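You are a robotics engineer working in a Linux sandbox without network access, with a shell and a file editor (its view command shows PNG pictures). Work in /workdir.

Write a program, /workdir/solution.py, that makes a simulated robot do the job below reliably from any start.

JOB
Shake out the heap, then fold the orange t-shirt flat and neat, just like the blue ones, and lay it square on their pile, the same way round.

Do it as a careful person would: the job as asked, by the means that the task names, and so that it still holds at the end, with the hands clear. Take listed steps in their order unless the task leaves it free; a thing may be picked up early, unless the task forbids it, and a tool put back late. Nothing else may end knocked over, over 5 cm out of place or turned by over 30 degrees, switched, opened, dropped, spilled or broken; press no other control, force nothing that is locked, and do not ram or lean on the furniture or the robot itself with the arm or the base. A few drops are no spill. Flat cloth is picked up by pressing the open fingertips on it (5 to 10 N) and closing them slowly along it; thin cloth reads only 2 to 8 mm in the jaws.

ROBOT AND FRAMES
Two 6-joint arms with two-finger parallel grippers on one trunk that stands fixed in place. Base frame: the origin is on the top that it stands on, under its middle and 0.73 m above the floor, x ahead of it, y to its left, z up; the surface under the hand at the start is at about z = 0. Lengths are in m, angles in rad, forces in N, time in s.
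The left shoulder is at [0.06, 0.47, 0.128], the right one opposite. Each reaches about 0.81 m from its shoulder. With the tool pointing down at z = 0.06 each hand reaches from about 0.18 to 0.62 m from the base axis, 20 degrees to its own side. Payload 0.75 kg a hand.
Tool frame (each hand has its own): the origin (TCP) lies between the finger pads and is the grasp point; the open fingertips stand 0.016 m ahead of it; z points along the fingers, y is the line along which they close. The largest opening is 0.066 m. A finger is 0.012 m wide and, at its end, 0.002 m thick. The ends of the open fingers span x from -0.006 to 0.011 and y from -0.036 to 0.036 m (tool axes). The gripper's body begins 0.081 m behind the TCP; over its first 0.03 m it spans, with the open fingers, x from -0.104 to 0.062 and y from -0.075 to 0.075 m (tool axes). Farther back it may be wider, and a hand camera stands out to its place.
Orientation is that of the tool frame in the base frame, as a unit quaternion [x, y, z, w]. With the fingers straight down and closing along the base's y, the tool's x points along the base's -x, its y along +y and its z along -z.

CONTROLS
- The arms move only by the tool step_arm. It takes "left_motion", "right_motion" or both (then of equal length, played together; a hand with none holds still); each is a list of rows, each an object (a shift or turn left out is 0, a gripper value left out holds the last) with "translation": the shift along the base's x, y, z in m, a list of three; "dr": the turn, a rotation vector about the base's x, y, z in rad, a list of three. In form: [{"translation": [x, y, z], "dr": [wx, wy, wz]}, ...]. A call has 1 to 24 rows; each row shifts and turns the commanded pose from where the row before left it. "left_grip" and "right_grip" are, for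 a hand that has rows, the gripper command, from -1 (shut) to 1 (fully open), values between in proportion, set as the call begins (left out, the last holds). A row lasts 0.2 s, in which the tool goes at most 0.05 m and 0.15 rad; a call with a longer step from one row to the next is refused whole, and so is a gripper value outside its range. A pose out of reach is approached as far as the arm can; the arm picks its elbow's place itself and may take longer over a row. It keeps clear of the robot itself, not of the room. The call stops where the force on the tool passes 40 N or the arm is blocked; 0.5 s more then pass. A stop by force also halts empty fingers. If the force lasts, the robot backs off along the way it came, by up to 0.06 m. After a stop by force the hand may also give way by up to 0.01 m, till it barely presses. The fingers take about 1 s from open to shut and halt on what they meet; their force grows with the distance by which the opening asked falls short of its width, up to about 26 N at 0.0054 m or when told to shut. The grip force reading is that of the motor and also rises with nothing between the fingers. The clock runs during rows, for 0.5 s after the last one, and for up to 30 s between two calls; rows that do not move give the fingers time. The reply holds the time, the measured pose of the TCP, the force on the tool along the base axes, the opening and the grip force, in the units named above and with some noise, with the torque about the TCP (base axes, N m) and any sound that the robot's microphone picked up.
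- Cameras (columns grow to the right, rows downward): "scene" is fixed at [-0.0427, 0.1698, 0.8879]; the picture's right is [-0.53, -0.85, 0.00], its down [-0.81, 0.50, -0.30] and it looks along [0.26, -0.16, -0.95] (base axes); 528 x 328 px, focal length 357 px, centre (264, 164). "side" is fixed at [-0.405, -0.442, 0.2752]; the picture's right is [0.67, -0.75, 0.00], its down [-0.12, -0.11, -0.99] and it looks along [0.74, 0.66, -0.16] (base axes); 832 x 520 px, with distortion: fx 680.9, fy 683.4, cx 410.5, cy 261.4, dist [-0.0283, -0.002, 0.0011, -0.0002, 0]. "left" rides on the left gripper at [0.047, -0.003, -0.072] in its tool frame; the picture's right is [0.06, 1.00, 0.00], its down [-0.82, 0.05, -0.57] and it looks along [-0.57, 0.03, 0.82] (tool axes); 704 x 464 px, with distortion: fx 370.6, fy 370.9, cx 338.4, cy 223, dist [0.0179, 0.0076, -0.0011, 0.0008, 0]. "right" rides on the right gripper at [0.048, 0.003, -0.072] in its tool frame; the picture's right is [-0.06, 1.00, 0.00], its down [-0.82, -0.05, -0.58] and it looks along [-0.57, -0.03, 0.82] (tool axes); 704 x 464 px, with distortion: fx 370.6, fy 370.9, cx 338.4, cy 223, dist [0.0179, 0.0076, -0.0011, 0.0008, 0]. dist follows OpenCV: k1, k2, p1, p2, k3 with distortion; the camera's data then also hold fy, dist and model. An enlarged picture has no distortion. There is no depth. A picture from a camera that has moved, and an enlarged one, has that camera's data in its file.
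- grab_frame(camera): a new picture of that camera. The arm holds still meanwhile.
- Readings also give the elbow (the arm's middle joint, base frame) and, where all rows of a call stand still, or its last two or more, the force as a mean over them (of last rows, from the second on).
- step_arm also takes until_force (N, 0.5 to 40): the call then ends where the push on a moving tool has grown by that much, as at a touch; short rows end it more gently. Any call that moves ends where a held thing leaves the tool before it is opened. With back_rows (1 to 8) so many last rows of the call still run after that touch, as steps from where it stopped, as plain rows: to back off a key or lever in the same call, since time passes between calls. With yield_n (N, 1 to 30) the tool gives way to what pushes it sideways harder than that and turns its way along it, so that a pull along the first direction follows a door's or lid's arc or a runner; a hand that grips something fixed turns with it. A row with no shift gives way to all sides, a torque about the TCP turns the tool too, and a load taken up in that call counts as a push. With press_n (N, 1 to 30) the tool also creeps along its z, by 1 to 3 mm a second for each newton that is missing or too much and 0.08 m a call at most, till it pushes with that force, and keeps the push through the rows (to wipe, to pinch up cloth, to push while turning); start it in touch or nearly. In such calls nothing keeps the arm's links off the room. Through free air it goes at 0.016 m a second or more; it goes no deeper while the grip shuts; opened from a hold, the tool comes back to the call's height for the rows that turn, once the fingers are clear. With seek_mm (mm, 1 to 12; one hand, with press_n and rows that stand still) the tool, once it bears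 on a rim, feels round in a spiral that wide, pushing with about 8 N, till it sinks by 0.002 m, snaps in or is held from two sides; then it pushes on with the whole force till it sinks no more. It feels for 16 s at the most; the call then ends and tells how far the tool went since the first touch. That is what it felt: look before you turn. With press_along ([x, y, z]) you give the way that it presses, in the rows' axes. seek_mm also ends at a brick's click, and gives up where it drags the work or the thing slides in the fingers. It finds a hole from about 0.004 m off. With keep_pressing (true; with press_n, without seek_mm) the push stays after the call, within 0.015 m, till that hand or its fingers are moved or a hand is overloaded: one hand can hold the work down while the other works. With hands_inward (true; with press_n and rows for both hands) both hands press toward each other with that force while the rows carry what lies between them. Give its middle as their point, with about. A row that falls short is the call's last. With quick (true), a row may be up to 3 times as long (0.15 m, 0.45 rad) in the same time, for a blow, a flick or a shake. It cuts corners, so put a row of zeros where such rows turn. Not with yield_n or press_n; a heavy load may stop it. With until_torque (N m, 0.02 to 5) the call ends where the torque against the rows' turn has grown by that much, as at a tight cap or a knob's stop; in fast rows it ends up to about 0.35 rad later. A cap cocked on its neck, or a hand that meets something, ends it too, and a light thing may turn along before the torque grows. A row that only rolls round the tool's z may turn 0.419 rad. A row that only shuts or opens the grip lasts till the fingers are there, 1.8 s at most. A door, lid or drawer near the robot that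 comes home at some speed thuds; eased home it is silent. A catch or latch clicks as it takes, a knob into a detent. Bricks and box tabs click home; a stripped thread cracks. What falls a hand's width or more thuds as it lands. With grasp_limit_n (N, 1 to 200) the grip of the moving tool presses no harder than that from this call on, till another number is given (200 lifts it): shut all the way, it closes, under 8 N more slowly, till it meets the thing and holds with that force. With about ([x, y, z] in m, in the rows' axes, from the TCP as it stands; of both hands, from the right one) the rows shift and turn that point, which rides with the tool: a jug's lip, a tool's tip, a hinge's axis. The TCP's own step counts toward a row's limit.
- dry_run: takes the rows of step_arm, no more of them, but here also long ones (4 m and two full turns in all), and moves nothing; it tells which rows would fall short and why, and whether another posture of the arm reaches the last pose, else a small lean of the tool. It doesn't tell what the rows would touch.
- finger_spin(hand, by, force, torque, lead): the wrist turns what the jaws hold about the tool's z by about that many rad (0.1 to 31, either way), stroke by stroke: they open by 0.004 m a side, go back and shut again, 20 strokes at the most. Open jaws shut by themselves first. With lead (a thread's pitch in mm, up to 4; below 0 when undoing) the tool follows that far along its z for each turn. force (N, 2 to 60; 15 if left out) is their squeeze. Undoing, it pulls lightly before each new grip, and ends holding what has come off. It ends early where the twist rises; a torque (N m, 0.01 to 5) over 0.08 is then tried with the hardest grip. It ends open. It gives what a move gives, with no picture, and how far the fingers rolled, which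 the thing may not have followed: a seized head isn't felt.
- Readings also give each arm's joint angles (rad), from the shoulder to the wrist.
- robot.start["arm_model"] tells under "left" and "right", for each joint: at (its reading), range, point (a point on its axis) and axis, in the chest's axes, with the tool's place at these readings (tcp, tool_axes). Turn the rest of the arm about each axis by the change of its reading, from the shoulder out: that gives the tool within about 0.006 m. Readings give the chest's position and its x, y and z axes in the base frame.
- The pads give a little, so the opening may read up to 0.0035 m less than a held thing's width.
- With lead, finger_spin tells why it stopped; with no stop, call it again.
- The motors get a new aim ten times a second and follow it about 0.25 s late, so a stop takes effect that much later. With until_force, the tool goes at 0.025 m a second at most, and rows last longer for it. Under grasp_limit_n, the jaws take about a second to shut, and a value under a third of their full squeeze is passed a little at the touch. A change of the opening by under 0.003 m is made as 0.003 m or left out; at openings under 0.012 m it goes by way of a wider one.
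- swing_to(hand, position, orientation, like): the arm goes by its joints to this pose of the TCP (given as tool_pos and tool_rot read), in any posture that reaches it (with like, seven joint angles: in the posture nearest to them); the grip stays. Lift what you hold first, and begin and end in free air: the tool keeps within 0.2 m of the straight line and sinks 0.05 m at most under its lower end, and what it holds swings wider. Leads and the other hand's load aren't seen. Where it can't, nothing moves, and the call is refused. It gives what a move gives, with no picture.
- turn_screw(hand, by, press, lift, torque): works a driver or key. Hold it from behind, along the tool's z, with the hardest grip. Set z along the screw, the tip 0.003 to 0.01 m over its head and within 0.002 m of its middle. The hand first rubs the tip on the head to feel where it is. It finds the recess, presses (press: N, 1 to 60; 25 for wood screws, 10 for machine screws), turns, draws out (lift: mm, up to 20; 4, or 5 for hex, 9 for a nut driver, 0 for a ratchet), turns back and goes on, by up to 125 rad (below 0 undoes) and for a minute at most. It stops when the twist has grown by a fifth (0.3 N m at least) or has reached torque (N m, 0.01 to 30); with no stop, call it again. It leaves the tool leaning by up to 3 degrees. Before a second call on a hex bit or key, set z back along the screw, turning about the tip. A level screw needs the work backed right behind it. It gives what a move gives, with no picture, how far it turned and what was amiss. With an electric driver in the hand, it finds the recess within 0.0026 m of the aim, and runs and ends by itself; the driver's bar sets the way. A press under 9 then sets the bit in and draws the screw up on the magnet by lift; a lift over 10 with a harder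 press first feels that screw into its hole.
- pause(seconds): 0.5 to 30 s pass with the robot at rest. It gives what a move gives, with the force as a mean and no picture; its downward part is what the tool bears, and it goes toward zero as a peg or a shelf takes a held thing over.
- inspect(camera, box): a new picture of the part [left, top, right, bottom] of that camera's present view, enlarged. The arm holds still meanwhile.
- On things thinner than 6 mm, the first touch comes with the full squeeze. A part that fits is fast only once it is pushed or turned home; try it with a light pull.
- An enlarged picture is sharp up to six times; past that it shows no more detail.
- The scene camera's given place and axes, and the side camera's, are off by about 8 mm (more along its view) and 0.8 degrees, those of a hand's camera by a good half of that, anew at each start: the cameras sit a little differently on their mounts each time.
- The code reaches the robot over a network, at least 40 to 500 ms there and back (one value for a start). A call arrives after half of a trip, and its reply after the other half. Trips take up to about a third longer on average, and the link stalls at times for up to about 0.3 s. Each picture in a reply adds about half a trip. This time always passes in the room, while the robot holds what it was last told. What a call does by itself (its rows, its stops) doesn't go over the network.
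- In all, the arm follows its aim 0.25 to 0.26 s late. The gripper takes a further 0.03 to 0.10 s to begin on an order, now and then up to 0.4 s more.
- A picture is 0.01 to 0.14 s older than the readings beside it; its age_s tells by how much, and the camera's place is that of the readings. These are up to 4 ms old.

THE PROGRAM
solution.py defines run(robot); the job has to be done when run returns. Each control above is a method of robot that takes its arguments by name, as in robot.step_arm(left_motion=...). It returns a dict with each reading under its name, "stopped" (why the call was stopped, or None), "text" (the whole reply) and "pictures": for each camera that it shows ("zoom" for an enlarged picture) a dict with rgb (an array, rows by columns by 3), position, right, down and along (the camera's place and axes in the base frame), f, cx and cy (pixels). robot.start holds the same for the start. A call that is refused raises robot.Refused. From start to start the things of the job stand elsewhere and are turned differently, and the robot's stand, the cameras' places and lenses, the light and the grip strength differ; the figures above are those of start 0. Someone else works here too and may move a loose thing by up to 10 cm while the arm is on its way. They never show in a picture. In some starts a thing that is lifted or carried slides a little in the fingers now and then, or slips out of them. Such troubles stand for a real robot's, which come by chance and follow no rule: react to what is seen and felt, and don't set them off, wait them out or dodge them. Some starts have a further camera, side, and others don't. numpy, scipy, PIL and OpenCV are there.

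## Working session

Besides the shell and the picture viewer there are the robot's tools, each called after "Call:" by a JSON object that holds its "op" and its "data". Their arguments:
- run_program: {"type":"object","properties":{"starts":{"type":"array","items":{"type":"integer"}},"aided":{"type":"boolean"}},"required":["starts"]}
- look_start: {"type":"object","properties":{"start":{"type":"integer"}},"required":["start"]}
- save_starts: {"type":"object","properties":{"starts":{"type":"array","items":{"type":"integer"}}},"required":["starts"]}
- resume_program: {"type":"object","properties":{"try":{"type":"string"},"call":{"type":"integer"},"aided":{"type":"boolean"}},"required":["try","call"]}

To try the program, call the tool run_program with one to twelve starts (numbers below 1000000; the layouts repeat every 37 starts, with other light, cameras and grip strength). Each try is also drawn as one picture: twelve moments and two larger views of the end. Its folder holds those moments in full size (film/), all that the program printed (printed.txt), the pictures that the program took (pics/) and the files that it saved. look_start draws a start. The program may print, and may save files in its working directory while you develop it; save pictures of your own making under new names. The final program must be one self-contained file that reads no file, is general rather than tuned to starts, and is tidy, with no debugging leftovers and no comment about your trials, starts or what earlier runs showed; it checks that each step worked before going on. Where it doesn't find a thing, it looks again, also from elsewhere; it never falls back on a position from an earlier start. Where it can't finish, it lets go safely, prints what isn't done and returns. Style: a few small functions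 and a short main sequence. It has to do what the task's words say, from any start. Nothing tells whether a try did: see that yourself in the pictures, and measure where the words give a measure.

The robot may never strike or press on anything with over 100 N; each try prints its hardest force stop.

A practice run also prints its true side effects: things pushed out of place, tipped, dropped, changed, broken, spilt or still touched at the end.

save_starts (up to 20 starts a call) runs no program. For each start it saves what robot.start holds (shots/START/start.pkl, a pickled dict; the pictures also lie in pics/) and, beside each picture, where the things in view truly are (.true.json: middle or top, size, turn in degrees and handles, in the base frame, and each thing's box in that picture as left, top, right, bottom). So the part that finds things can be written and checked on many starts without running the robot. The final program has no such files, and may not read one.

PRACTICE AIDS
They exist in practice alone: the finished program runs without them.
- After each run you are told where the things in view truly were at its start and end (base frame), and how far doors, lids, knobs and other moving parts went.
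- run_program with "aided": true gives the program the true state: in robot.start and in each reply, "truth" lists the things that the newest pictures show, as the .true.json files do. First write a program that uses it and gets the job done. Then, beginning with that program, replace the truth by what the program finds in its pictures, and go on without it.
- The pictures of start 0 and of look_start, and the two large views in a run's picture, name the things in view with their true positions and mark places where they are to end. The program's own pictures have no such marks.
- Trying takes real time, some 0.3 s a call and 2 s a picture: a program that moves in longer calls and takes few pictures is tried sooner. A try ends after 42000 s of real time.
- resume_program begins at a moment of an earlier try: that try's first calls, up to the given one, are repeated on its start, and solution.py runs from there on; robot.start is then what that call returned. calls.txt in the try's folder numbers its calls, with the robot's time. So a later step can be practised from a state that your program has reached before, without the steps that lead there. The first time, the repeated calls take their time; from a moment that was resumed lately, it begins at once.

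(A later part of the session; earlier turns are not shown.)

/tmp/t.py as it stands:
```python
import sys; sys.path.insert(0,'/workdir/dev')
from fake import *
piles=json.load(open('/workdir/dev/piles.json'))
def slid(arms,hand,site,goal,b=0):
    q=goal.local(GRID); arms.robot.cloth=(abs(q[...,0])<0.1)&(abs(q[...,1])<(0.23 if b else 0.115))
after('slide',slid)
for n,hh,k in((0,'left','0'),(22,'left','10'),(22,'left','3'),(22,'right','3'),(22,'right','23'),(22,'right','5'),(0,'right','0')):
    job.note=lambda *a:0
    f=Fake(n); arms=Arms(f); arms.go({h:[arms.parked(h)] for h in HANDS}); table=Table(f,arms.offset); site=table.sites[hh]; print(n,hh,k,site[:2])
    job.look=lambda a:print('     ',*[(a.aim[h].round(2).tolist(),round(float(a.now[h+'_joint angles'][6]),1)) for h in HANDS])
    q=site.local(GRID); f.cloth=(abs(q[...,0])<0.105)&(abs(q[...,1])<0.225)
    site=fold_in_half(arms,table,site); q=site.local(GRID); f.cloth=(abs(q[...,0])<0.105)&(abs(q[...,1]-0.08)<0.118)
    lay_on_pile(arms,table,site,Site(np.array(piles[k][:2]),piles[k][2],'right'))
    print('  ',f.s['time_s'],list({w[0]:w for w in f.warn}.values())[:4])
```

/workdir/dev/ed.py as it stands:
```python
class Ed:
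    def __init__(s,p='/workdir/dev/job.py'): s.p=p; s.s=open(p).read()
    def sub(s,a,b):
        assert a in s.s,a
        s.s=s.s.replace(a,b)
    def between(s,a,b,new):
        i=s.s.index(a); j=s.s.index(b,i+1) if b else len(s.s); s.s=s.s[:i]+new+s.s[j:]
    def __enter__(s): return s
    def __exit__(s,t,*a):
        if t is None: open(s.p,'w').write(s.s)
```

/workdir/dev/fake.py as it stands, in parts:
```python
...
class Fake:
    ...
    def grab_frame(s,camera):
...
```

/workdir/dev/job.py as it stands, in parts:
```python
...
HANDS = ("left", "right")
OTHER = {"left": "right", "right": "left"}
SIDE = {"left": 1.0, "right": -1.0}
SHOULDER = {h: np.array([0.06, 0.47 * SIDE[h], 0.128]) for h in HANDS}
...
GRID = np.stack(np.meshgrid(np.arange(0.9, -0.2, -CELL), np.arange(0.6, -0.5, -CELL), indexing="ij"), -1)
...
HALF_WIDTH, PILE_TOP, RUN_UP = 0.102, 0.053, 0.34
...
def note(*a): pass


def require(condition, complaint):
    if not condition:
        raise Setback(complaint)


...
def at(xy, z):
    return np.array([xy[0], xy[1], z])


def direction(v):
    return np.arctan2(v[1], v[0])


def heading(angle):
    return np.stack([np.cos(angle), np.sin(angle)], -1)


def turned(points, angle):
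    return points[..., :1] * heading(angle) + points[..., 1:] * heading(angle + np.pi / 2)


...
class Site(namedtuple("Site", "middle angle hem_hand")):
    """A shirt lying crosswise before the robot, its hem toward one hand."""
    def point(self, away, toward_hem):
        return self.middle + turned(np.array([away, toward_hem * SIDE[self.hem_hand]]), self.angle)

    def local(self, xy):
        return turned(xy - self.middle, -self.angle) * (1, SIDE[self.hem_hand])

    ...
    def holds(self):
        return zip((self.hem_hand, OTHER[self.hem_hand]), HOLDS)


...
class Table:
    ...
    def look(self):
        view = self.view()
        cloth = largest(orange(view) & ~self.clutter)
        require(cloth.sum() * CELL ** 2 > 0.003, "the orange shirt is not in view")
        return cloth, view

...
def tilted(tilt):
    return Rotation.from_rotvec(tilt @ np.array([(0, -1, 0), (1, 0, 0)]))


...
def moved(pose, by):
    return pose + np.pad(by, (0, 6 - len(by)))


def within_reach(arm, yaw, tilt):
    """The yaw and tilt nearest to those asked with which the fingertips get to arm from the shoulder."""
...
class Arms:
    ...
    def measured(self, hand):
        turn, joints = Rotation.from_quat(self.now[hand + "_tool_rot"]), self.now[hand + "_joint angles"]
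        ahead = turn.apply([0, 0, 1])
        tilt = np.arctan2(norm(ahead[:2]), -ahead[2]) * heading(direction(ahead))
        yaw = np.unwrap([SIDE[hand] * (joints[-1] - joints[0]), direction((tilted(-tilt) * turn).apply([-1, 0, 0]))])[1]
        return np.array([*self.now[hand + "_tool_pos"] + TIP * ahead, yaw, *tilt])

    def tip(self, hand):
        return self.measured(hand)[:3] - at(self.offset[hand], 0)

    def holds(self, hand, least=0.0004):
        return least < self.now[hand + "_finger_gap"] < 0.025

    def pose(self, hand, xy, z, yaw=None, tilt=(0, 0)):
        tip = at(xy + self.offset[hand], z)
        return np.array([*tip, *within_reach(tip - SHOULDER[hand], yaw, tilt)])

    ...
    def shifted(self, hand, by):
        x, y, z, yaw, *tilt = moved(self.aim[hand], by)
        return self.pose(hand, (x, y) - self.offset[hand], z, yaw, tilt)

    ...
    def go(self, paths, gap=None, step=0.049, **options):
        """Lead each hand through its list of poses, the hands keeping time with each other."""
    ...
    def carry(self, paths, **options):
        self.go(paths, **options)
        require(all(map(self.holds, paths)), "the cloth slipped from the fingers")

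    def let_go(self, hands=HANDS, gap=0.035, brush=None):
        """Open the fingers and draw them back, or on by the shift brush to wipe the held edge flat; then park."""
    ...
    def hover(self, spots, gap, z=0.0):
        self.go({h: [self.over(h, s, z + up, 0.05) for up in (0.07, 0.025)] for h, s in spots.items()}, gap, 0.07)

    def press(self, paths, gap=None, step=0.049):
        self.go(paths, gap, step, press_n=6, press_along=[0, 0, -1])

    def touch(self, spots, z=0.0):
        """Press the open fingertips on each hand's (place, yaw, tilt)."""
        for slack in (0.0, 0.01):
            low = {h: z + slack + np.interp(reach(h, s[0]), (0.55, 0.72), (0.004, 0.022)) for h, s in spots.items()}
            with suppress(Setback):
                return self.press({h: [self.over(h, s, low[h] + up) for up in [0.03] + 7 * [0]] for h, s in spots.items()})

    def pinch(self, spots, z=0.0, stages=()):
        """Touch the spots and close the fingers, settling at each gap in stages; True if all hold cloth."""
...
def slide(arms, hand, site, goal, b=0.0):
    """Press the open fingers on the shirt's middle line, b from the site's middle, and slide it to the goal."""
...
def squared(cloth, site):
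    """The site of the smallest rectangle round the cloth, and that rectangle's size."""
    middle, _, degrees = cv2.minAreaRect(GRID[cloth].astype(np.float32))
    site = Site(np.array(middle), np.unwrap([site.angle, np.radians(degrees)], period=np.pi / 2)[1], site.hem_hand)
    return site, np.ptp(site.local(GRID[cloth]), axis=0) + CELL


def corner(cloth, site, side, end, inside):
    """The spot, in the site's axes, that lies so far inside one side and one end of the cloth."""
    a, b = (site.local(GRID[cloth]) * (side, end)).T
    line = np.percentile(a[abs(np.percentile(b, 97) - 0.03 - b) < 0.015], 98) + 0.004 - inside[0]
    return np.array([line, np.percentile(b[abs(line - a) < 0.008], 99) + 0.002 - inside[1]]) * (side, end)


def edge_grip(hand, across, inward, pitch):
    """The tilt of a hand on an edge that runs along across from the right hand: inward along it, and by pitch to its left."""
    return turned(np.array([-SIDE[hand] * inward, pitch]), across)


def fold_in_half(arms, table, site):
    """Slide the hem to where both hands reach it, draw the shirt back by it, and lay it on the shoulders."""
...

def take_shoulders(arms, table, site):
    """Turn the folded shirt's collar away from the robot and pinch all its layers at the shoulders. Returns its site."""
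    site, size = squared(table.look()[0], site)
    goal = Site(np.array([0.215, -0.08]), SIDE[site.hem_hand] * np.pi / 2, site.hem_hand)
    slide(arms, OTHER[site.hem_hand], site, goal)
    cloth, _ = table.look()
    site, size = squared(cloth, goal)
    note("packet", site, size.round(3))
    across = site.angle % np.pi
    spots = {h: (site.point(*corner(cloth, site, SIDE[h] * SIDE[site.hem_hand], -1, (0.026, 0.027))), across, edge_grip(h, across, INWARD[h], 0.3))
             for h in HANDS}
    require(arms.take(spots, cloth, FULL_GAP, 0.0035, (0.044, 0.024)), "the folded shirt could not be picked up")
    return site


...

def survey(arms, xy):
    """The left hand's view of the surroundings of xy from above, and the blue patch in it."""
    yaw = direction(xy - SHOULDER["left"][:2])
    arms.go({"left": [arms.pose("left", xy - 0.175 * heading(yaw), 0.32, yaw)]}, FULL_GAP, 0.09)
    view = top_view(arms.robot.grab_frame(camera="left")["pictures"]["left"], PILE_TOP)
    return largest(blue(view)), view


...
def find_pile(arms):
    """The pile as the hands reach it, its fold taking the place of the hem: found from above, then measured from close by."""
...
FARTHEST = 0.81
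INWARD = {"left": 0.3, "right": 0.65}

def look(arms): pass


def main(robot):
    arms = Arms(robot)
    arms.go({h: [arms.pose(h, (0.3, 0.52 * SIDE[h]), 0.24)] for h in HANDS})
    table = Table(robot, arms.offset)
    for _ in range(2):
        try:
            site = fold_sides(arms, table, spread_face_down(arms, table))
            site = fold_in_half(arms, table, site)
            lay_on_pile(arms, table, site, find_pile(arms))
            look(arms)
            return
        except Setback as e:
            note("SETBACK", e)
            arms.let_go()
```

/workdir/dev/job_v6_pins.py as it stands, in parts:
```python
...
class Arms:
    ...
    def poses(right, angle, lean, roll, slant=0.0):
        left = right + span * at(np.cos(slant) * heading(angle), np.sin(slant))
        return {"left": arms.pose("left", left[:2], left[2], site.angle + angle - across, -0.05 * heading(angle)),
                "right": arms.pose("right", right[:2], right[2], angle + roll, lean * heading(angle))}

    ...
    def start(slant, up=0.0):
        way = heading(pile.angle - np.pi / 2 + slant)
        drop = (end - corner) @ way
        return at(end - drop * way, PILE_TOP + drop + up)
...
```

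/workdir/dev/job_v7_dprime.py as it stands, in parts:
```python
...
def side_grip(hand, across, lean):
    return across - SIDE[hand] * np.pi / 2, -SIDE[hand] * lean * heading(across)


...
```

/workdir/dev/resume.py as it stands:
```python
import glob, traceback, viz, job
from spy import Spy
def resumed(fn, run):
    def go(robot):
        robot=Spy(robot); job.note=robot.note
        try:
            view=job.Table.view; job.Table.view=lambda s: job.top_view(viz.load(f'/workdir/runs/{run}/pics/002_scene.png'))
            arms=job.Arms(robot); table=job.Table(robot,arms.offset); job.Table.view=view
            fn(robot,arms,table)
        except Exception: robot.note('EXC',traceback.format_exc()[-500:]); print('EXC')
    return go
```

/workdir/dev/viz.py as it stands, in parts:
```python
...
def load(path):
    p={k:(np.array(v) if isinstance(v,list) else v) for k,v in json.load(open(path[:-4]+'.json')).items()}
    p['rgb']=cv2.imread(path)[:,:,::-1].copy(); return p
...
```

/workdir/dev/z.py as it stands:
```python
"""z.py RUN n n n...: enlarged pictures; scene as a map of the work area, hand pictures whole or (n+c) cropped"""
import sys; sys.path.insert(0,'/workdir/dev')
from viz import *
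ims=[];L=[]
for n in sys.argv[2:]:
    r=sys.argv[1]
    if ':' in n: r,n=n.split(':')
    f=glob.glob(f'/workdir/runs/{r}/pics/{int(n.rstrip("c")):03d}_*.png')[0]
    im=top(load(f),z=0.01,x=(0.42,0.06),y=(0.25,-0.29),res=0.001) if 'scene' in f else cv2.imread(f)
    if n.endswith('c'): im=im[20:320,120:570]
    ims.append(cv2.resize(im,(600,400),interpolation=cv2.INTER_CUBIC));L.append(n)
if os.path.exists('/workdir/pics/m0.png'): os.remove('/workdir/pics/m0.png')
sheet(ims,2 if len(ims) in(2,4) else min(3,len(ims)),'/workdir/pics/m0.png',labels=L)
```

View /workdir/pics/m0.png

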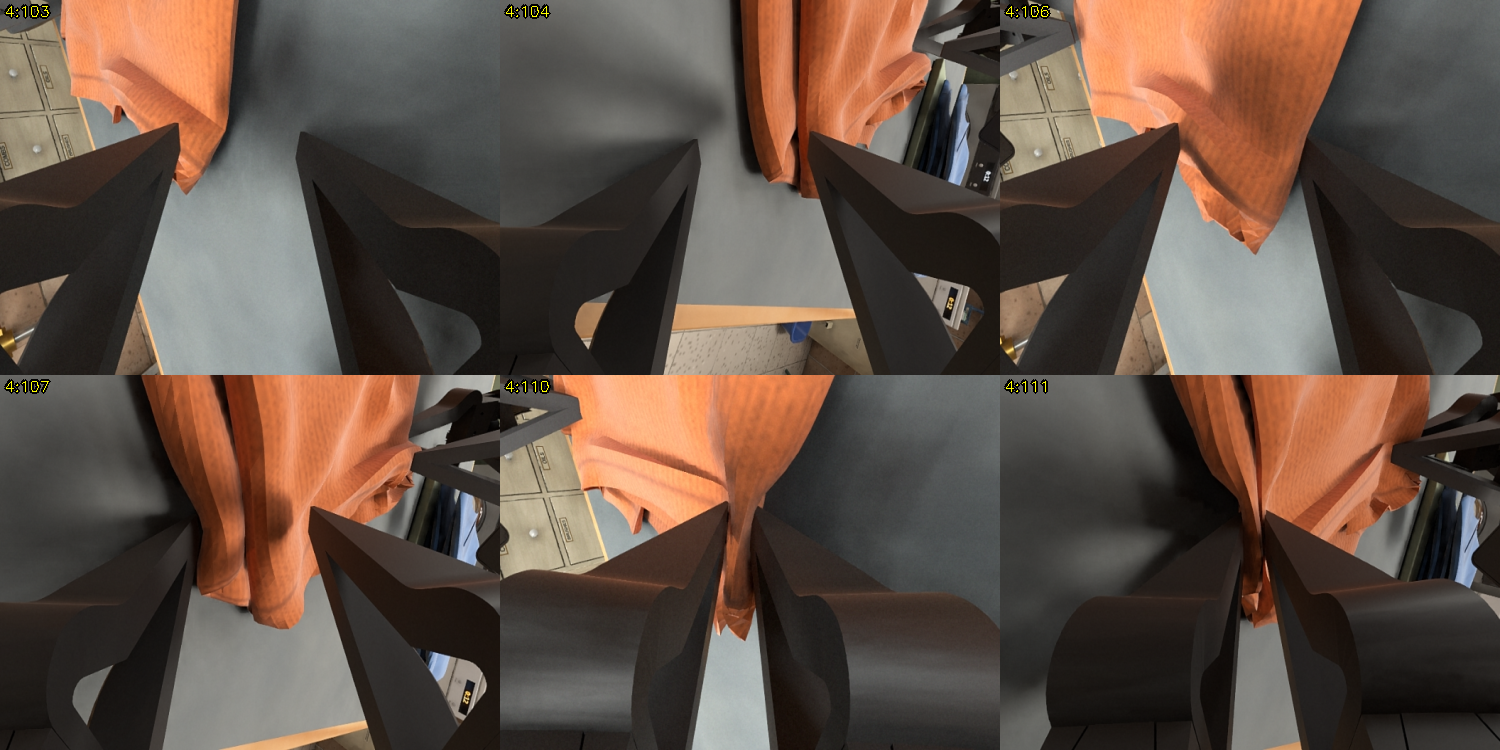

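```bash
cd /workdir && PYTHONPATH=dev python3 - <<'E'
from ed import Ed
with Ed() as e:
    e.between('def take_shoulders(','def survey(', '''def side_grip(hand, tip, across, turn):
    """The pose of a hand that has one side of the folded shirt between its fingers, the shirt turned over by turn."""
    arm = tip - SHOULDER[hand]
    arm *= min(1, FARTHEST / norm(arm))
    inward, to_fold = at(-SIDE[hand] * heading(across), 0), at(np.cos(turn) * heading(across + np.pi / 2), -np.sin(turn))
    c, s = heading(SKEW[hand])
    tilt = np.array(within_reach(arm, None, (c * inward + s * to_fold)[:2])[1:])
    yaw = direction(tilted(-tilt).apply(s * inward - c * to_fold))
    return np.array([*SHOULDER[hand] + arm, np.unwrap([across - np.pi / 2 - SIDE[hand] * turn, yaw])[1], *tilt])


def take_shoulders(arms, table, site):
    """Slip a finger under each side of the folded shirt, below the shoulders. Returns the length from there to the fold."""
    cloth, _ = table.look()
    site, size = squared(cloth, site)
    note("packet", site, size.round(3))
    across, b, spots = site.angle % np.pi, 0.055 - size[1] / 2, {}
    row = GRID[cloth & (abs(site.local(GRID)[..., 1] - b) < 0.01)]
    for h in HANDS:
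        edge = row[np.argmax(SIDE[h] * row @ heading(across))]
        xy = site.point(site.local(edge)[0], b) + SIDE[h] * 0.012 * heading(across)
        _, _, _, yaw, *tilt = side_grip(h, at(xy, 0.02), across, 0)
        spots[h] = xy, yaw, tilt
    arms.hover(spots, 0.045, 0.019)
    arms.touch(spots, 0.019)
    arms.press({h: [arms.shifted(h, -SIDE[h] * 0.054 * heading(across))] for h in HANDS}, step=0.008)
    arms.go({h: 5 * [arms.aim[h]] for h in HANDS}, 0)
    require(all(arms.holds(h, 0.0035) for h in HANDS), "the folded shirt could not be picked up")
    return size[1] / 2 - b


def turn_collar_away(arms, table, site):
    goal = Site(np.array([0.215, -0.08]), SIDE[site.hem_hand] * np.pi / 2, site.hem_hand)
    slide(arms, OTHER[site.hem_hand], squared(table.look()[0], site)[0], goal)
    return goal


def lay_on_pile(arms, pile, drop):
    """Lift the shirt by its shoulders, which turns its front up, and draw it onto the pile, the fold first."""
    apart = (arms.tip("left") - arms.tip("right"))[:2]
    held, across = np.mean([arms.aim[h][:2] for h in HANDS], 0), direction(apart)
    note("span", round(norm(apart), 3), drop)

    def lead(way, **options):
        arms.carry({h: [side_grip(h, at((x, y) + SIDE[h] * norm(apart) / 2 * heading(angle), z), angle, turn)
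                        for x, y, z, angle, turn in way] for h in HANDS}, **options)

    def rising(b, z, turn):
        return [*held + b * heading(across + np.pi / 2), z, across, turn]

    def landing(back, up, turn):
        return [*pile.point(0, 0.118 - back * drop), PILE_TOP + up * drop, pile.angle, turn]
    lead([rising(0.02, 0.1, 0.7), *np.linspace(rising(0.05, 0.1 + drop, 1.6), landing(0, 1.3, 1.8), 5)])
    look(arms)
    lead([landing(0.03, 1, 1.9), landing(0.43, 0.77, 2.3), landing(0.82, 0.42, 2.8), landing(1, 0.13, np.pi)], step=0.035)
    look(arms)
    arms.go({h: [arms.shifted(h, SIDE[h] * by * heading(pile.angle)) for by in (0.001, 0.002, 0.06)] for h in HANDS}, 0.025, 0.02)
    arms.let_go()


''')
    e.sub('INWARD = {"left": 0.3, "right": 0.65}','SKEW = {"left": 0.55, "right": -0.1}')
    e.sub('''            site = fold_in_half(arms, table, site)
            lay_on_pile(arms, table, site, find_pile(arms))''','''            site = turn_collar_away(arms, table, fold_in_half(arms, table, site))
            lay_on_pile(arms, find_pile(arms), take_shoulders(arms, table, site))''')
E
sed -i "s/lay_on_pile(arms,table,site,Site(np.array(piles\[k\]\[:2\]),piles\[k\]\[2\],'right'))/lay_on_pile(arms,Site(np.array(piles[k][:2]),piles[k][2],'right'),take_shoulders(arms,table,turn_collar_away(arms,table,site)))/" /tmp/t.py; python3 /tmp/t.py | cut -c1-250 | head -24; tail -4 runs/034_start4/calls.txt
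cat > solution.py <<'E'
import sys; sys.path.insert(0,'/workdir/dev')
from job import *
import job
from resume import resumed
def f(robot,arms,table):
    arms.offset.update({'left':np.array([0.016,0.014]),'right':np.array([0.014,0.010])})
    job.look=lambda a:[robot.grab_frame(camera=c) for c in("left","right")]
    pile=Site(np.array([0.507,0.178]),np.radians(52),'right')
    lay_on_pile(arms,pile,0.185)
    survey(arms,pile.middle)
run=resumed(f,'031_start4')
E
```

```text
0 left 0 (array([ 0.205 , -0.0025]), np.float64(0.20844065383819882))
      ([0.62, 0.15, 0.28, -1.84, 0.29, -1.14], -1.7) ([0.57, 0.05, 0.28, 1.16, 0.73, 0.95], -0.6)
      ([0.47, 0.24, 0.08, -3.08, 0.06, -1.0], -3.7) ([0.41, 0.14, 0.08, 2.75, 0.38, 0.93], -2.3)
   61.9 [(52.0, 'l', 'ROLL', np.float64(-3.65)), (55.1, 'l', 'ROLL', np.float64(-3.1))]
22 left 10 (array([ 0.2057, -0.0042]), np.float64(0.19271886920884762))
      ([0.67, 0.16, 0.28, -1.73, 0.55, -1.09], -1.8) ([0.56, 0.12, 0.28, 1.11, 0.94, 1.09], -0.3)
      ([0.6, 0.32, 0.08, -3.6, -0.16, -0.92], -3.7) ([0.47, 0.23, 0.08, 2.43, 0.65, 1.1], -1.4)
   62.4 [(52.1, 'r', [0.6, 0.21, -0.0, 0.6], [0.48, 0.2, 0.14]), (55.6, 'l', 'ROLL', np.float64(-3.04))]
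22 left 3 (array([ 0.2057, -0.0042]), np.float64(0.19271886920884762))
      ([0.68, 0.21, 0.28, -1.75, 0.53, -1.13], -1.9) ([0.59, 0.12, 0.28, 1.08, 1.02, 1.14], -0.2)
      ([0.55, 0.34, 0.08, -3.38, -0.23, -0.97], -3.6) ([0.46, 0.23, 0.08, 2.57, 0.64, 1.11], -1.5)
   62.0 [(51.0, 'r', [0.6, 0.22, -0.0, 0.58], [0.58, 0.11, 0.29]), (52.1, 'r', [0.6, 0.21, -0.0, 0.6], [0.48, 0.2, 0.14]), (55.5, 'l', 'ROLL', np.float64(-3.05))]
22 right 3 (array([0.2086, 0.0099]), np.float64(-0.25099837016070947))
      ([0.68, 0.21, 0.28, -1.75, 0.53, -1.13], -1.9) ([0.59, 0.12, 0.28, 1.08, 1.02, 1.14], -0.2)
      ([0.56, 0.34, 0.08, -3.38, -0.23, -0.97], -3.6) ([0.46, 0.23, 0.08, 2.57, 0.64, 1.11], -1.5)
   62.0 [(51.0, 'r', [0.6, 0.22, -0.0, 0.58], [0.58, 0.11, 0.29]), (52.1, 'r', [0.6, 0.21, -0.0, 0.6], [0.48, 0.2, 0.14]), (55.5, 'l', 'ROLL', np.float64(-3.05))]
22 right 23 (array([0.2086, 0.0099]), np.float64(-0.25099837016070947))
      ([0.7, 0.21, 0.28, -1.66, 0.65, -1.18], -1.9) ([0.61, 0.1, 0.28, 1.02, 1.06, 1.09], -0.2)
      ([0.56, 0.32, 0.08, -3.22, -0.08, -1.0], -3.6) ([0.49, 0.22, 0.08, 2.59, 0.68, 1.09], -1.6)
   62.0 [(51.0, 'r', [0.6, 0.24, 0.0, 0.58], [0.6, 0.09, 0.28]), (52.1, 'r', [0.6, 0.21, 0.0, 0.6], [0.51, 0.19, 0.14]), (55.5, 'l', 'ROLL', np.float64(-3.05))]
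22 right 5 (array([0.2086, 0.0099]), np.float64(-0.25099837016070947))
      ([0.67, 0.19, 0.28, -1.78, 0.5, -1.11], -1.8) ([0.57, 0.12, 0.28, 1.11, 0.97, 1.13], -0.2)
      ([0.57, 0.33, 0.08, -3.54, -0.36, -0.93], -3.6) ([0.46, 0.23, 0.08, 2.52, 0.63, 1.12], -1.5)
   62.1 [(52.1, 'r', [0.6, 0.21, -0.0, 0.6], [0.47, 0.21, 0.14]), (55.6, 'l', 'ROLL', np.float64(-3.03))]
84 177.4 s step_arm
85 177.6 s grab_frame
86 177.8 s grab_frame
87 178.0 s grab_frame
```

```bash
cd /workdir && PYTHONPATH=dev python3 - <<'E'
from ed import Ed
with Ed() as e:
    e.sub('''    yaw = direction(tilted(-tilt).apply(s * inward - c * to_fold))
    return np.array([*SHOULDER[hand] + arm, np.unwrap([across - np.pi / 2 - SIDE[hand] * turn, yaw])[1], *tilt])''','''    yaw = direction(tilted(-tilt).apply(SIDE[hand] * (c * to_fold - s * inward)))
    return np.array([*SHOULDER[hand] + arm, np.unwrap([across + SIDE[hand] * (np.pi / 2 - turn), yaw])[1], *tilt])''')
    e.sub('''    note("span", round(norm(apart), 3), drop)\n''','''    note("span", round(norm(apart), 3), drop)\n    look(arms)\n''')
E
python3 /tmp/t.py | cut -c1-250 | head -10
sed -i "s/lay_on_pile(arms,pile,0.185)/lay_on_pile(arms,pile,take_shoulders(arms,table,Site(np.array([0.215,-0.08]),np.pi\/2,'left')))/" solution.py
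```

```text
0 left 0 (array([ 0.205 , -0.0025]), np.float64(0.20844065383819882))
      ([0.29, -0.03, 0.02, 2.59, -0.52, -0.85], 2.7) ([0.29, -0.14, 0.02, -0.04, -0.12, 0.71], -0.2)
      ([0.62, 0.15, 0.28, 1.3, 0.29, -1.14], 1.4) ([0.57, 0.05, 0.28, 1.16, 0.73, 0.95], -0.6)
      ([0.47, 0.24, 0.08, 0.06, 0.06, -1.0], -0.5) ([0.41, 0.14, 0.08, 2.75, 0.38, 0.93], -2.3)
   62.9 []
22 left 10 (array([ 0.2057, -0.0042]), np.float64(0.19271886920884762))
      ([0.29, -0.03, 0.02, 2.59, -0.52, -0.85], 2.7) ([0.29, -0.14, 0.02, -0.04, -0.12, 0.71], -0.2)
      ([0.67, 0.16, 0.28, 1.42, 0.55, -1.09], 1.4) ([0.56, 0.12, 0.28, 1.11, 0.94, 1.09], -0.3)
      ([0.6, 0.32, 0.08, -0.46, -0.16, -0.92], -0.5) ([0.47, 0.23, 0.08, 2.43, 0.65, 1.1], -1.4)
   63.1 [(54.1, 'r', [0.6, 0.21, -0.0, 0.6], [0.48, 0.2, 0.14])]
```

Call:
{"op": "resume_program", "data": {"try": "033_start4", "call": 75, "aided": true}}

```text
start 4: the program ran to its end; ended at 174 s after 5 calls; force stops 0; side effects: gl pile was pushed out of place; gl pile is still touched; gl tee is still touched; picture: runs/035_start4/film.png
truly, at the start (base frame, m): orange t-shirt middle [0.138, -0.108, 0.036], its own corners (two of the hem, then the upper outer ends) [[0.186, -0.167, 0.002], [0.117, -0.121, 0.002], [0.201, -0.022, 0.001], [0.121, -0.205, 0.001]], the middle of its top edge [0.114, -0.001, 0.001], 17% lying open; folded blue t-shirt middle [0.507, 0.178, 0.043], turned 52.0 degrees; folded blue t-shirt middle [0.498, 0.188, 0.022], turned 50.0 degrees; guest laundry board middle [0.513, 0.18, 0.007], turned 51.0 degrees
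truly, at the end (base frame, m): orange t-shirt middle [0.225, -0.076, 0.012], its own corners (two of the hem, then the upper outer ends) [[0.349, -0.096, 0.013], [0.337, -0.043, 0.007], [0.225, -0.137, 0.012], [0.246, -0.043, 0.005]], the middle of its top edge [0.345, -0.086, 0.002], 26% lying open; folded blue t-shirt middle [0.486, 0.113, 0.058], turned 50.0 degrees; folded blue t-shirt middle [0.499, 0.189, 0.022], turned 50.0 degrees; guest laundry board middle [0.513, 0.18, 0.007], turned 51.0 degrees
EXC
```

```bash
cd /workdir && dev/last left,right 400 4
```

```text
12:54:21
035_start4
packet Site(middle=array([ 0.2233,-0.0875]),angle=(1.530),hem_hand='left') [0.215 0.248]
2   t=167.3 L[0.3429,0.0893,0.0821] q=2.6 n=0 g=0.0451 R[0.308,-0.2461,0.1008] q=-0.1 n=0 g=0.0445
3  press_n=6 t=169.6 L[0.3126,0.0435,0.0562] q=2.5 n=0 g=0.0451 R[0.3038,-0.2115,0.0257] q=-0.4 n=0 g=0.0442
4  press_n=6 t=171.6 L[0.3143,0.0035,0.0431] q=2.7 n=0 g=0.0451 R[0.3063,-0.1637,0.0253] q=-0.2 n=0 g=0.0445
5  t=173.8 L[0.3151,0.0018,0.0418] q=2.7 n=20 g=0.0 R[0.3038,-0.1593,0.0219] q=-0.3 n=25 g=0.007
EXC .pi/2,'left')))
                          ~~~~~~~~~~~~~~^^^^^^^^^^^^^^^^^^^^^^^^^^^^^^^^^^^^^^^^^^^^^^^^^^^^^^^^^
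  File "/workdir/dev/job.py",line 735,in take_shoulders
    require(all(arms.holds(h,0.0035) for h in HANDS),"the folded shirt could not be picked up")
    ~~~~~~~^^^^^^^^^^^^^^^^^^^^^^^^^^^^^^^^^^^^^^^^^^^^^^^^^^^^^^^^^^^^^^^^^^^^^^^^^^^^^^^^^^^^^^
  File "/workdir/dev/job.py",line 39,in require
    raise Setback(complaint)
job.Setback: the folded shirt could not be picked up

0 hem (35.0 -9.2 1.2) (33.7 -4.2 0.7) d=5.2 slv (22.5 -13.7 1.1) (24.5 -4.3 0.5) neck (34.5 -8.5 0.2) 0.035
035_start4Traceback (most recent call last):
  File "/workdir/dev/seq.py", line 12, in <module>
    sheet(ims,cols,'/workdir/pics/m0.png',size=(W,W*3//4),labels=L)
    ~~~~~^^^^^^^^^^^^^^^^^^^^^^^^^^^^^^^^^^^^^^^^^^^^^^^^^^^^^^^^^^
  File "/workdir/dev/viz.py", line 20, in sheet
    ims+= [0*ims[0]]*(-len(ims)%cols)
             ~~~^^^
IndexError: list index out of range
```

View /workdir/pics/m0.png

```text
The path /workdir/pics/m0.png does not exist. Please provide a valid path.
```

```bash
cd /workdir && PYTHONPATH=dev python3 - <<'E'
from ed import Ed
with Ed() as e:
    e.between('def turn_collar_away(','def lay_on_pile(', '''def turn_collar_away(arms, table, site, pile):
    """Slide the folded shirt round to where each hand gets at one side, the left one clear of the pile."""
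    middles = np.linspace((0.24, -0.04), (0.175, -0.18), 15)
    middle = middles[np.argmin(np.maximum(pile.local(middles + (0.15, 0.24))[:, 0], -0.16))]
    hand = OTHER[site.hem_hand]
    goal = Site(middle - arms.offset[hand], 1.75 - np.pi * (site.hem_hand == "right"), site.hem_hand)
    slide(arms, hand, squared(table.look()[0], site)[0], goal)
    return goal


''')
    e.sub('SKEW = {"left": 0.55, "right": -0.1}','SKEW = {"left": 0.65, "right": -0.25}')
    e.sub('''            site = turn_collar_away(arms, table, fold_in_half(arms, table, site))
            lay_on_pile(arms, find_pile(arms), take_shoulders(arms, table, site))''','''            site = fold_in_half(arms, table, site)
            pile = find_pile(arms)
            lay_on_pile(arms, pile, take_shoulders(arms, table, turn_collar_away(arms, table, site, pile)))''')
E
sed -i "s/    lay_on_pile(arms,Site.*/    pile=Site(np.array(piles[k][:2]),piles[k][2],'right'); lay_on_pile(arms,pile,take_shoulders(arms,table,turn_collar_away(arms,table,site,pile)))/" /tmp/t.py; python3 /tmp/t.py | cut -c1-250 | sed -n '1,2p;5,7p;10p;16,17p;20p;31,32p;35p'
sed -i "s/take_shoulders(arms,table,Site.*/take_shoulders(arms,table,turn_collar_away(arms,table,Site(np.array([0.215,-0.08]),np.pi\/2,'left'),pile)))/" solution.py; python3 - <<'E'
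import pickle
s=pickle.load(open('/workdir/shots/0/start.pkl','rb'))
m=s['arm_model']['left']
for k,v in m.items(): print(k,v if k!='joints' else [(j['range']) for j in v])
E
```

```text
0 left 0 (array([ 0.205 , -0.0025]), np.float64(0.20844065383819882))
      ([0.22, -0.11, 0.02, 2.44, -0.47, -0.81], 2.7) ([0.25, -0.23, 0.02, 0.01, -0.19, 0.72], -0.4)
   63.5 [(47.6, 'l', 'ROLL', np.float64(3.12))]
22 left 10 (array([ 0.2057, -0.0042]), np.float64(0.19271886920884762))
      ([0.29, 0.03, 0.02, 2.65, -0.48, -0.85], 2.6) ([0.31, -0.09, 0.02, -0.01, -0.11, 0.76], -0.2)
   63.6 [(54.6, 'r', [0.6, 0.21, -0.0, 0.6], [0.48, 0.2, 0.14])]
22 right 3 (array([0.2086, 0.0099]), np.float64(-0.25099837016070947))
      ([0.29, 0.02, 0.02, 2.65, -0.48, -0.84], 2.6) ([0.31, -0.1, 0.02, -0.01, -0.11, 0.75], -0.2)
   62.8 [(52.8, 'r', [0.6, 0.23, -0.0, 0.58], [0.58, 0.11, 0.29]), (53.9, 'r', [0.6, 0.21, -0.0, 0.6], [0.48, 0.21, 0.14])]
0 right 0 (array([ 0.2065, -0.0049]), np.float64(-0.3301972875012614))
      ([0.22, -0.11, 0.02, 2.44, -0.47, -0.81], 2.7) ([0.25, -0.23, 0.02, 0.01, -0.19, 0.72], -0.4)
   63.5 [(47.8, 'l', 'ROLL', np.float64(3.12))]
at [0.8306, 0.60842, 0.0, 0.91874, 0.0007, 1.62857, 0.82851]
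range [[-3.05433, 3.05433], [-1.81514, 1.22173], [0.0, 0.0], [0.03491, 3.10669], [-3.05433, 3.05433], [-1.8326, 2.19911], [-3.05433, 3.05433]]
point [[0.06, 0.47, -0.048], [0.06, 0.47, 0.0], [0.06, 0.47, 0.0], [0.2086, 0.3073, 0.2122], [0.3434, 0.1598, 0.2209], [0.4108, 0.086, 0.2252], [0.4097, 0.0871, 0.1205]]
axis [[0.0, 0.0, -1.0], [0.7383, 0.6744, 0.0], [0.0, 0.0, 0.0], [0.7383, 0.6744, 0.0], [-0.6738, 0.7376, -0.0436], [0.7383, 0.6744, -0.0007], [0.0101, -0.01, 0.9999]]
slides [False, False, False, False, False, False, False]
tcp [0.4088, 0.088, 0.0255]
tool_axes [[-1.0, 0.0013, 0.0093], [0.0014, 0.9999, 0.01], [-0.0093, 0.01, -0.9999]]
```

Call:
{"op": "resume_program", "data": {"try": "033_start4", "call": 75, "aided": true}}

```text
start 4: the program ran to its end; ended at 200 s after 23 calls; force stops 0; side effects: none; picture: runs/036_start4/film.png
truly, at the start (base frame, m): orange t-shirt middle [0.138, -0.108, 0.036], its own corners (two of the hem, then the upper outer ends) [[0.186, -0.167, 0.002], [0.117, -0.121, 0.002], [0.201, -0.022, 0.001], [0.121, -0.205, 0.001]], the middle of its top edge [0.114, -0.001, 0.001], 17% lying open; folded blue t-shirt middle [0.507, 0.178, 0.043], turned 52.0 degrees; folded blue t-shirt middle [0.498, 0.188, 0.022], turned 50.0 degrees; guest laundry board middle [0.513, 0.18, 0.007], turned 51.0 degrees
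truly, at the end (base frame, m): orange t-shirt middle [0.49, 0.148, 0.067], its own corners (two of the hem, then the upper outer ends) [[0.38, 0.208, 0.058], [0.435, 0.266, 0.064], [0.454, 0.107, 0.062], [0.51, 0.189, 0.072]], the middle of its top edge [0.399, 0.218, 0.068], 25% lying open; folded blue t-shirt middle [0.486, 0.17, 0.043], turned 60.0 degrees; folded blue t-shirt middle [0.497, 0.188, 0.022], turned 50.0 degrees; guest laundry board middle [0.513, 0.18, 0.007], turned 51.0 degrees
```

```bash
cd /workdir && dev/last left,right 400 4
```

```text
13:00:07
036_start4
2   t=165.5 R[0.2372,-0.0831,0.1002] q=0.3 n=0 g=0.0656
3  press_n=6 t=167.8 R[0.2375,-0.0822,0.0238] q=0.3 n=0 g=0.0653
4  press_n=6 t=169.2 R[0.1961,-0.1411,0.0239] q=0.1 n=0 g=0.0656
5   t=171.7 R[0.3017,-0.4199,0.189] q=-0.0 n=0 g=0.0656
packet Site(middle=array([ 0.1758,-0.1484]),angle=(1.695),hem_hand='left') [0.216 0.25 ]
7   t=175.7 L[0.2746,0.0408,0.0823] q=2.7 n=0 g=0.0451 R[0.2798,-0.2967,0.0993] q=-0.2 n=0 g=0.0445
8  press_n=6 t=178.0 L[0.251,0.0063,0.0222] q=2.5 n=0 g=0.0442 R[0.2748,-0.2634,0.026] q=-0.5 n=0 g=0.0442
9  press_n=6 t=180.0 L[0.263,-0.0439,0.0218] q=2.7 n=0 g=0.0448 R[0.2689,-0.2139,0.0253] q=-0.3 n=0 g=0.0445
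10  t=182.3 L[0.2587,-0.0459,0.0172] q=2.7 n=25 g=0.0048 R[0.2667,-0.2101,0.0233] q=-0.3 n=25 g=0.0067
span 0.14 0.195
13  t=188.3 L[0.5676,0.139,0.3122] q=1.5 n=25 g=0.0045 R[0.4913,-0.0138,0.3072] q=-0.8 n=25 g=0.0064
14  t=189.3 L[0.6355,0.1746,0.3077] q=1.3 n=25 g=0.0045 R[0.545,0.0322,0.3041] q=-0.5 n=25 g=0.0064
17  t=193.0 L[0.4864,0.2938,0.0783] q=-0.5 n=25 g=0.0045 R[0.3991,0.1494,0.0835] q=-1.8 n=26 g=0.0064
20  t=195.1 L[0.5215,0.3413,0.088] q=-0.5 n=0 g=0.0253 R[0.3604,0.1031,0.0622] q=-1.8 n=0 g=0.0253
21   t=198.8 L[0.3093,0.4341,0.1983] q=-0.0 n=0 g=0.0355 R[0.3048,-0.4115,0.1938] q=-0.0 n=0 g=0.0352
22   t=200.1 L[0.3767,0.2928,0.3382] q=-0.1 n=0 g=0.0659
0 hem (35.0 -9.2 1.2) (33.7 -4.2 0.7) d=5.2 slv (22.5 -13.7 1.1) (24.5 -4.3 0.5) neck (34.5 -8.5 0.2) 0.035
4 hem (31.0 -12.5 1.3) (28.6 -7.9 0.7) d=5.2 slv (19.8 -19.5 1.0) (19.7 -9.9 0.5) neck (30.3 -11.9 0.2) 0.037
5 hem (30.6 -13.1 1.2) (28.3 -8.5 0.7) d=5.2 slv (19.4 -20.2 1.1) (19.3 -10.5 0.5) neck (29.9 -12.6 0.2) 0.035
13 hem (52.7 6.6 31.9) (56.1 10.4 32.9) d=5.2 slv (50.3 -0.1 22.7) (56.8 7.4 22.5) neck (55.4 5.0 33.5) 0.353
14 hem (57.5 11.6 30.9) (63.1 14.3 32.8) d=6.5 slv (56.8 4.6 22.4) (64.4 10.9 22.6) neck (59.6 11.1 32.7) 0.352
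16 hem (57.5 11.7 31.0) (63.1 14.5 32.7) d=6.5 slv (56.2 5.1 22.6) (63.7 11.5 22.4) neck (59.5 11.4 32.2) 0.349
17 hem (40.7 22.9 5.7) (46.8 27.0 7.6) d=7.6 slv (46.7 12.0 6.1) (53.4 19.4 7.3) neck (42.7 23.7 7.3) 0.101
20 hem (38.0 20.8 5.8) (43.5 26.6 6.4) d=8.0 slv (45.4 10.7 6.2) (51.0 18.9 7.2) neck (39.9 21.8 6.8) 0.092
  hem ( -2.1 -11.0  5.7)(  4.8  -8.7  7.6) slv ( -7.0   0.4  6.1)(  2.9   1.1  7.3) neck ( -0.3  -9.9  7.3) top 0.101
  hem ( -5.5 -11.9  5.8)(  2.5 -11.1  6.4) slv ( -8.9   0.2  6.2)(  1.1  -0.4  7.2) neck ( -3.5 -11.0  6.8) top 0.092
```

View /workdir/pics/m0.png

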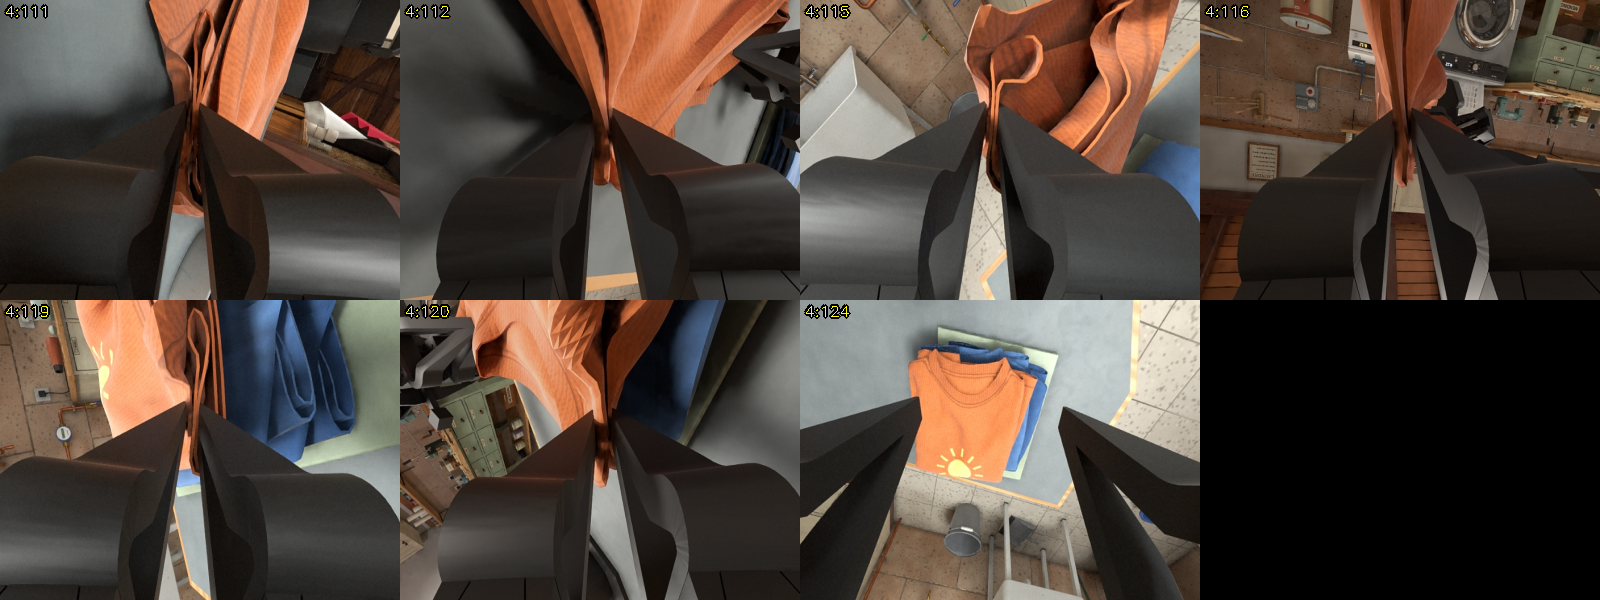

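```bash
cd /workdir && PYTHONPATH=dev python3 - <<'E'
from ed import Ed
with Ed() as e:
    e.sub('''    arms.go({h: [arms.shifted(h, SIDE[h] * by * heading(pile.angle)) for by in (0.001, 0.002, 0.06)] for h in HANDS}, 0.025, 0.02)
    arms.let_go()
''','''    release(arms, pile)


def release(arms, pile):
    rise = {"left": 0.015, "right": 0.035}  # the right arm sinks as it draws back
    arms.go({h: [arms.shifted(h, at(SIDE[h] * out * heading(pile.angle), up * rise[h])) for out, up in ((0, 0.1), (0, 0.3), (0.03, 0.8), (0.06, 1))]
             for h in HANDS}, 0.022, 0.02)
    arms.let_go()
''')
E
cat > solution.py <<'E'
import sys; sys.path.insert(0,'/workdir/dev')
from job import *
import job
from resume import resumed
def f(robot,arms,table):
    pile=Site(np.array([0.507,0.178]),np.radians(52),'right')
    release(arms,pile)
    survey(arms,pile.middle)
run=resumed(f,'031_start4')
E
grep -n "193.0 s" runs/036_start4/calls.txt
```

```text
92:92 193.0 s step_arm
```

Call:
{"op": "resume_program", "data": {"try": "036_start4", "call": 92, "aided": true}}

```text
start 4: the program ran to its end; ended at 200 s after 4 calls; force stops 0; side effects: none; picture: runs/037_start4/film.png
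truly, at the start (base frame, m): orange t-shirt middle [0.138, -0.108, 0.036], its own corners (two of the hem, then the upper outer ends) [[0.186, -0.167, 0.002], [0.117, -0.121, 0.002], [0.201, -0.022, 0.001], [0.121, -0.205, 0.001]], the middle of its top edge [0.114, -0.001, 0.001], 17% lying open; folded blue t-shirt middle [0.507, 0.178, 0.043], turned 52.0 degrees; folded blue t-shirt middle [0.498, 0.188, 0.022], turned 50.0 degrees; guest laundry board middle [0.513, 0.18, 0.007], turned 51.0 degrees
truly, at the end (base frame, m): orange t-shirt middle [0.509, 0.155, 0.067], its own corners (two of the hem, then the upper outer ends) [[0.407, 0.23, 0.058], [0.468, 0.277, 0.064], [0.467, 0.119, 0.062], [0.534, 0.193, 0.073]], the middle of its top edge [0.428, 0.238, 0.069], 25% lying open; folded blue t-shirt middle [0.508, 0.178, 0.043], turned 52.0 degrees; folded blue t-shirt middle [0.498, 0.188, 0.022], turned 50.0 degrees; guest laundry board middle [0.513, 0.18, 0.007], turned 51.0 degrees
```

```bash
cd /workdir && dev/last left 400 4; ls runs/037_start4/pics; python3 dev/z.py 036_start4 124c 037_start4:$(ls runs/037_start4/pics | tail -1 | cut -c1-3)c
```

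```text
13:05:31
037_start4
1  t=195.2 L[0.5222,0.3403,0.1034] q=-0.5 n=0 g=0.0224 R[0.3615,0.1046,0.096] q=-1.8 n=0 g=0.0224
2   t=198.9 L[0.2958,0.421,0.2072] q=-0.1 n=0 g=0.0355 R[0.29,-0.4125,0.2002] q=0.0 n=0 g=0.0352
3   t=200.2 L[0.3635,0.2789,0.3456] q=-0.0 n=0 g=0.0659
0 hem (40.7 22.9 5.7) (46.8 27.0 7.6) d=7.6 slv (46.7 12.0 6.1) (53.4 19.4 7.3) neck (42.7 23.7 7.3) 0.101
1 hem (40.7 23.0 5.8) (46.8 27.7 6.4) d=7.7 slv (46.7 11.9 6.2) (53.4 19.3 7.3) neck (42.8 23.8 6.9) 0.092
  hem ( -2.1 -11.0  5.7)(  4.8  -8.7  7.6) slv ( -7.0   0.4  6.1)(  2.9   1.1  7.3) neck ( -0.3  -9.9  7.3) top 0.101
  hem ( -2.1 -11.1  5.8)(  5.4  -9.2  6.4) slv ( -7.1   0.5  6.2)(  2.8   1.2  7.3) neck ( -0.1  -9.9  6.9) top 0.092
125_left.json
125_left.png
```

View /workdir/pics/m0.png

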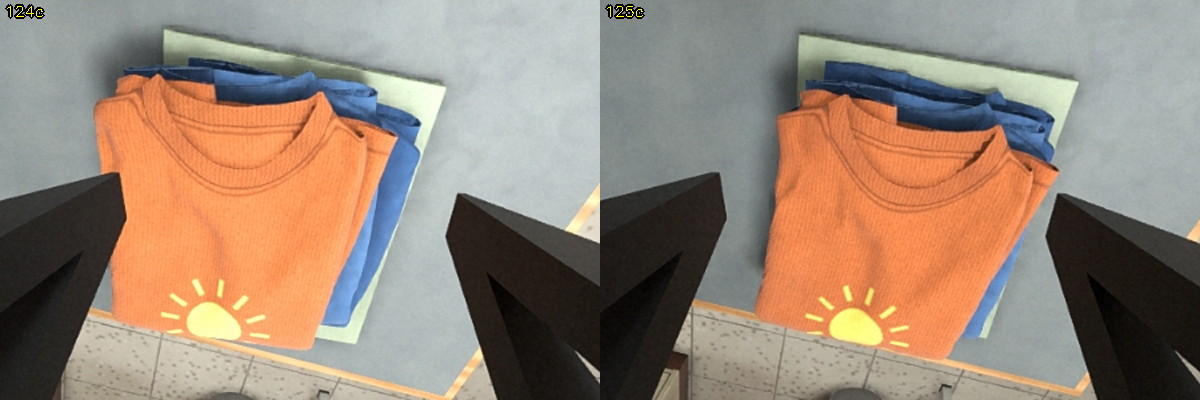

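```bash
cd /workdir && cp dev/job.py dev/job_v10_037.py && PYTHONPATH=dev python3 - <<'E'
from ed import Ed
with Ed() as e:
    e.sub('''    def let_go(self''','''    def settle(self, poses):
        """Make up for what the soft joints have left of the way to these poses."""
        self.carry({h: 2 * [moved(self.aim[h], np.clip(pose - self.measured(h), -0.02, 0.02)[:3])] for h, pose in poses.items()})

    def let_go(self''')
    e.between('''    way = (0.03, 0.04, 0)''','''def side_grip(''','''    starts = np.array([site.local(arms.tip(h)[:2]) for h in sides])

    def lead(way):
        paths = {h: [arms.pose(h, site.point(*q[i]), z, site.angle, edge_grip(h, across, inward[h], pitch)) for q, z, pitch in way]
                 for i, h in enumerate(sides)}
        arms.carry(paths, step=0.045)
        arms.settle({h: path[-1] for h, path in paths.items()})
    lead([(starts + (0, 0.03), 0.04, 0), (starts + (0, 0.18), 0.06, -0.2)])
    starts += (0, 0.18)
    shoulder = corner(table.look()[0], site, 1, -1, (0.028, 0.022))
    way = shoulder - holds[far] - (0, 0.18)
    note("way", way.round(3))
    way = np.clip(way, (-0.05, -0.44), (0.05, -0.39))
    ends = starts[1] + way + turned(starts - starts[1], direction(way) + np.pi / 2)
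    lead([(starts + part * (ends - starts), z, pitch) for part, z, pitch in ((0.2, 0.15, 0), (0.5, 0.17, 0.2), (0.78, 0.135, 0.5), (0.95, 0.07, 0.6), (1, 0.022, 0.6))])
    arms.let_go(brush=site.point(0, -0.035) - site.middle)
    return site


''')
    e.sub('0.055 - size[1] / 2','0.063 - size[1] / 2')
    e.sub('''        arms.carry({h: [side_grip(h, at((x, y) + SIDE[h] * norm(apart) / 2 * heading(angle), z), angle, turn)
                        for x, y, z, angle, turn in way] for h in HANDS}, **options)
''','''        paths = {h: [side_grip(h, at((x, y) + SIDE[h] * norm(apart) / 2 * heading(angle), z), angle, turn)
                     for x, y, z, angle, turn in way] for h in HANDS}
        arms.carry(paths, **options)
        arms.settle({h: path[-1] for h, path in paths.items()})
        note("off", [(arms.measured(h) - paths[h][-1]).round(3)[:3] for h in HANDS])
''')
    e.between('''    def pinch(self, spots, z=0.0, stages=()):''','''        for _ in range(2):
            with suppress''','''    def pinch(self, spots, z=0.0):
        """Touch the spots and close the fingers; True if all hold cloth."""
        self.touch(spots, z)
''')
    e.sub(', least=0.0004, stages=()):',', least=0.0004):'); e.sub('self.pinch(spots, stages=stages)','self.pinch(spots)')
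E
python3 /tmp/t.py | tail -2 | cut -c1-200; grep -E "^(flap|fit|sight|laid)" runs/031_start23/log.txt | head -20
cat > solution.py <<'E'
import sys; sys.path.insert(0,'/workdir/dev')
from job import *
import job
from resume import resumed
def f(robot,arms,table):
    site=fold_in_half(arms,table,squared(table.look()[0],table.sites['left'])[0])
    pile=find_pile(arms)
    lay_on_pile(arms,pile,take_shoulders(arms,table,turn_collar_away(arms,table,site,pile)))
    survey(arms,pile.middle)
run=resumed(f,'031_start23')
E
```

```text
      ([0.47, 0.23, 0.07, 0.16, 0.16, -0.99], -0.5) ([0.42, 0.13, 0.07, 2.9, 0.24, 0.97], -2.7)
   68.5 [(50.4, 'l', 'ROLL', np.float64(3.14))]
sight right [0.169 0.002] [0.006 0.01 ] 0.014
sight left [0.286 0.116] [ 0.002 -0.008] 0.013
fit [0.149, -0.01, 0.782, 2.363, 0.065] 0.56 area 0.12
sight left [0.104 0.248] [-0.002 -0.012] 0.013
sight right [0.41  0.084] [0.006 0.002] 0.029
laid [0.187, -0.028, 0.075, 3.218, 1.01] 0.28 short 0.009 print True squeeze 0.9875124349284037
fit [0.19, -0.027, 0.06, 3.133, 1.007] 1.29 area 0.162
sight left [0.326 0.196] [ 0.004 -0.008] 0.008
sight right [ 0.44  -0.132] [ 0.012 -0.008] 0.031
laid [0.213, 0.012, 0.144, 3.261, 1.042] 0.33 short 0.006 print False squeeze 0.9916775526068569
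flap left [-0.151  0.201  0.102  0.058]
flap right [-0.229 -0.144  0.102 -0.017]
fit [0.213, 0.011, 0.138, 3.148, 0.103] 0.2 area 0.14
sight left [0.338 0.25 ] [ 0.006 -0.004] 0.014
sight right [ 0.476 -0.078] [0.002 0.   ] 0.091
flap left [0.158 0.219 0.102 0.057]
flap right [ 0.246 -0.125  0.102 -0.018]
sight left [0.107 0.228] [-0.002 -0.016] 0.011
sight right [0.273 0.262] [0.042 0.04 ] 0.204
fit [0.293, 0.027, 0.158, -0.029, 0.027] 1.06 area 0.098
```

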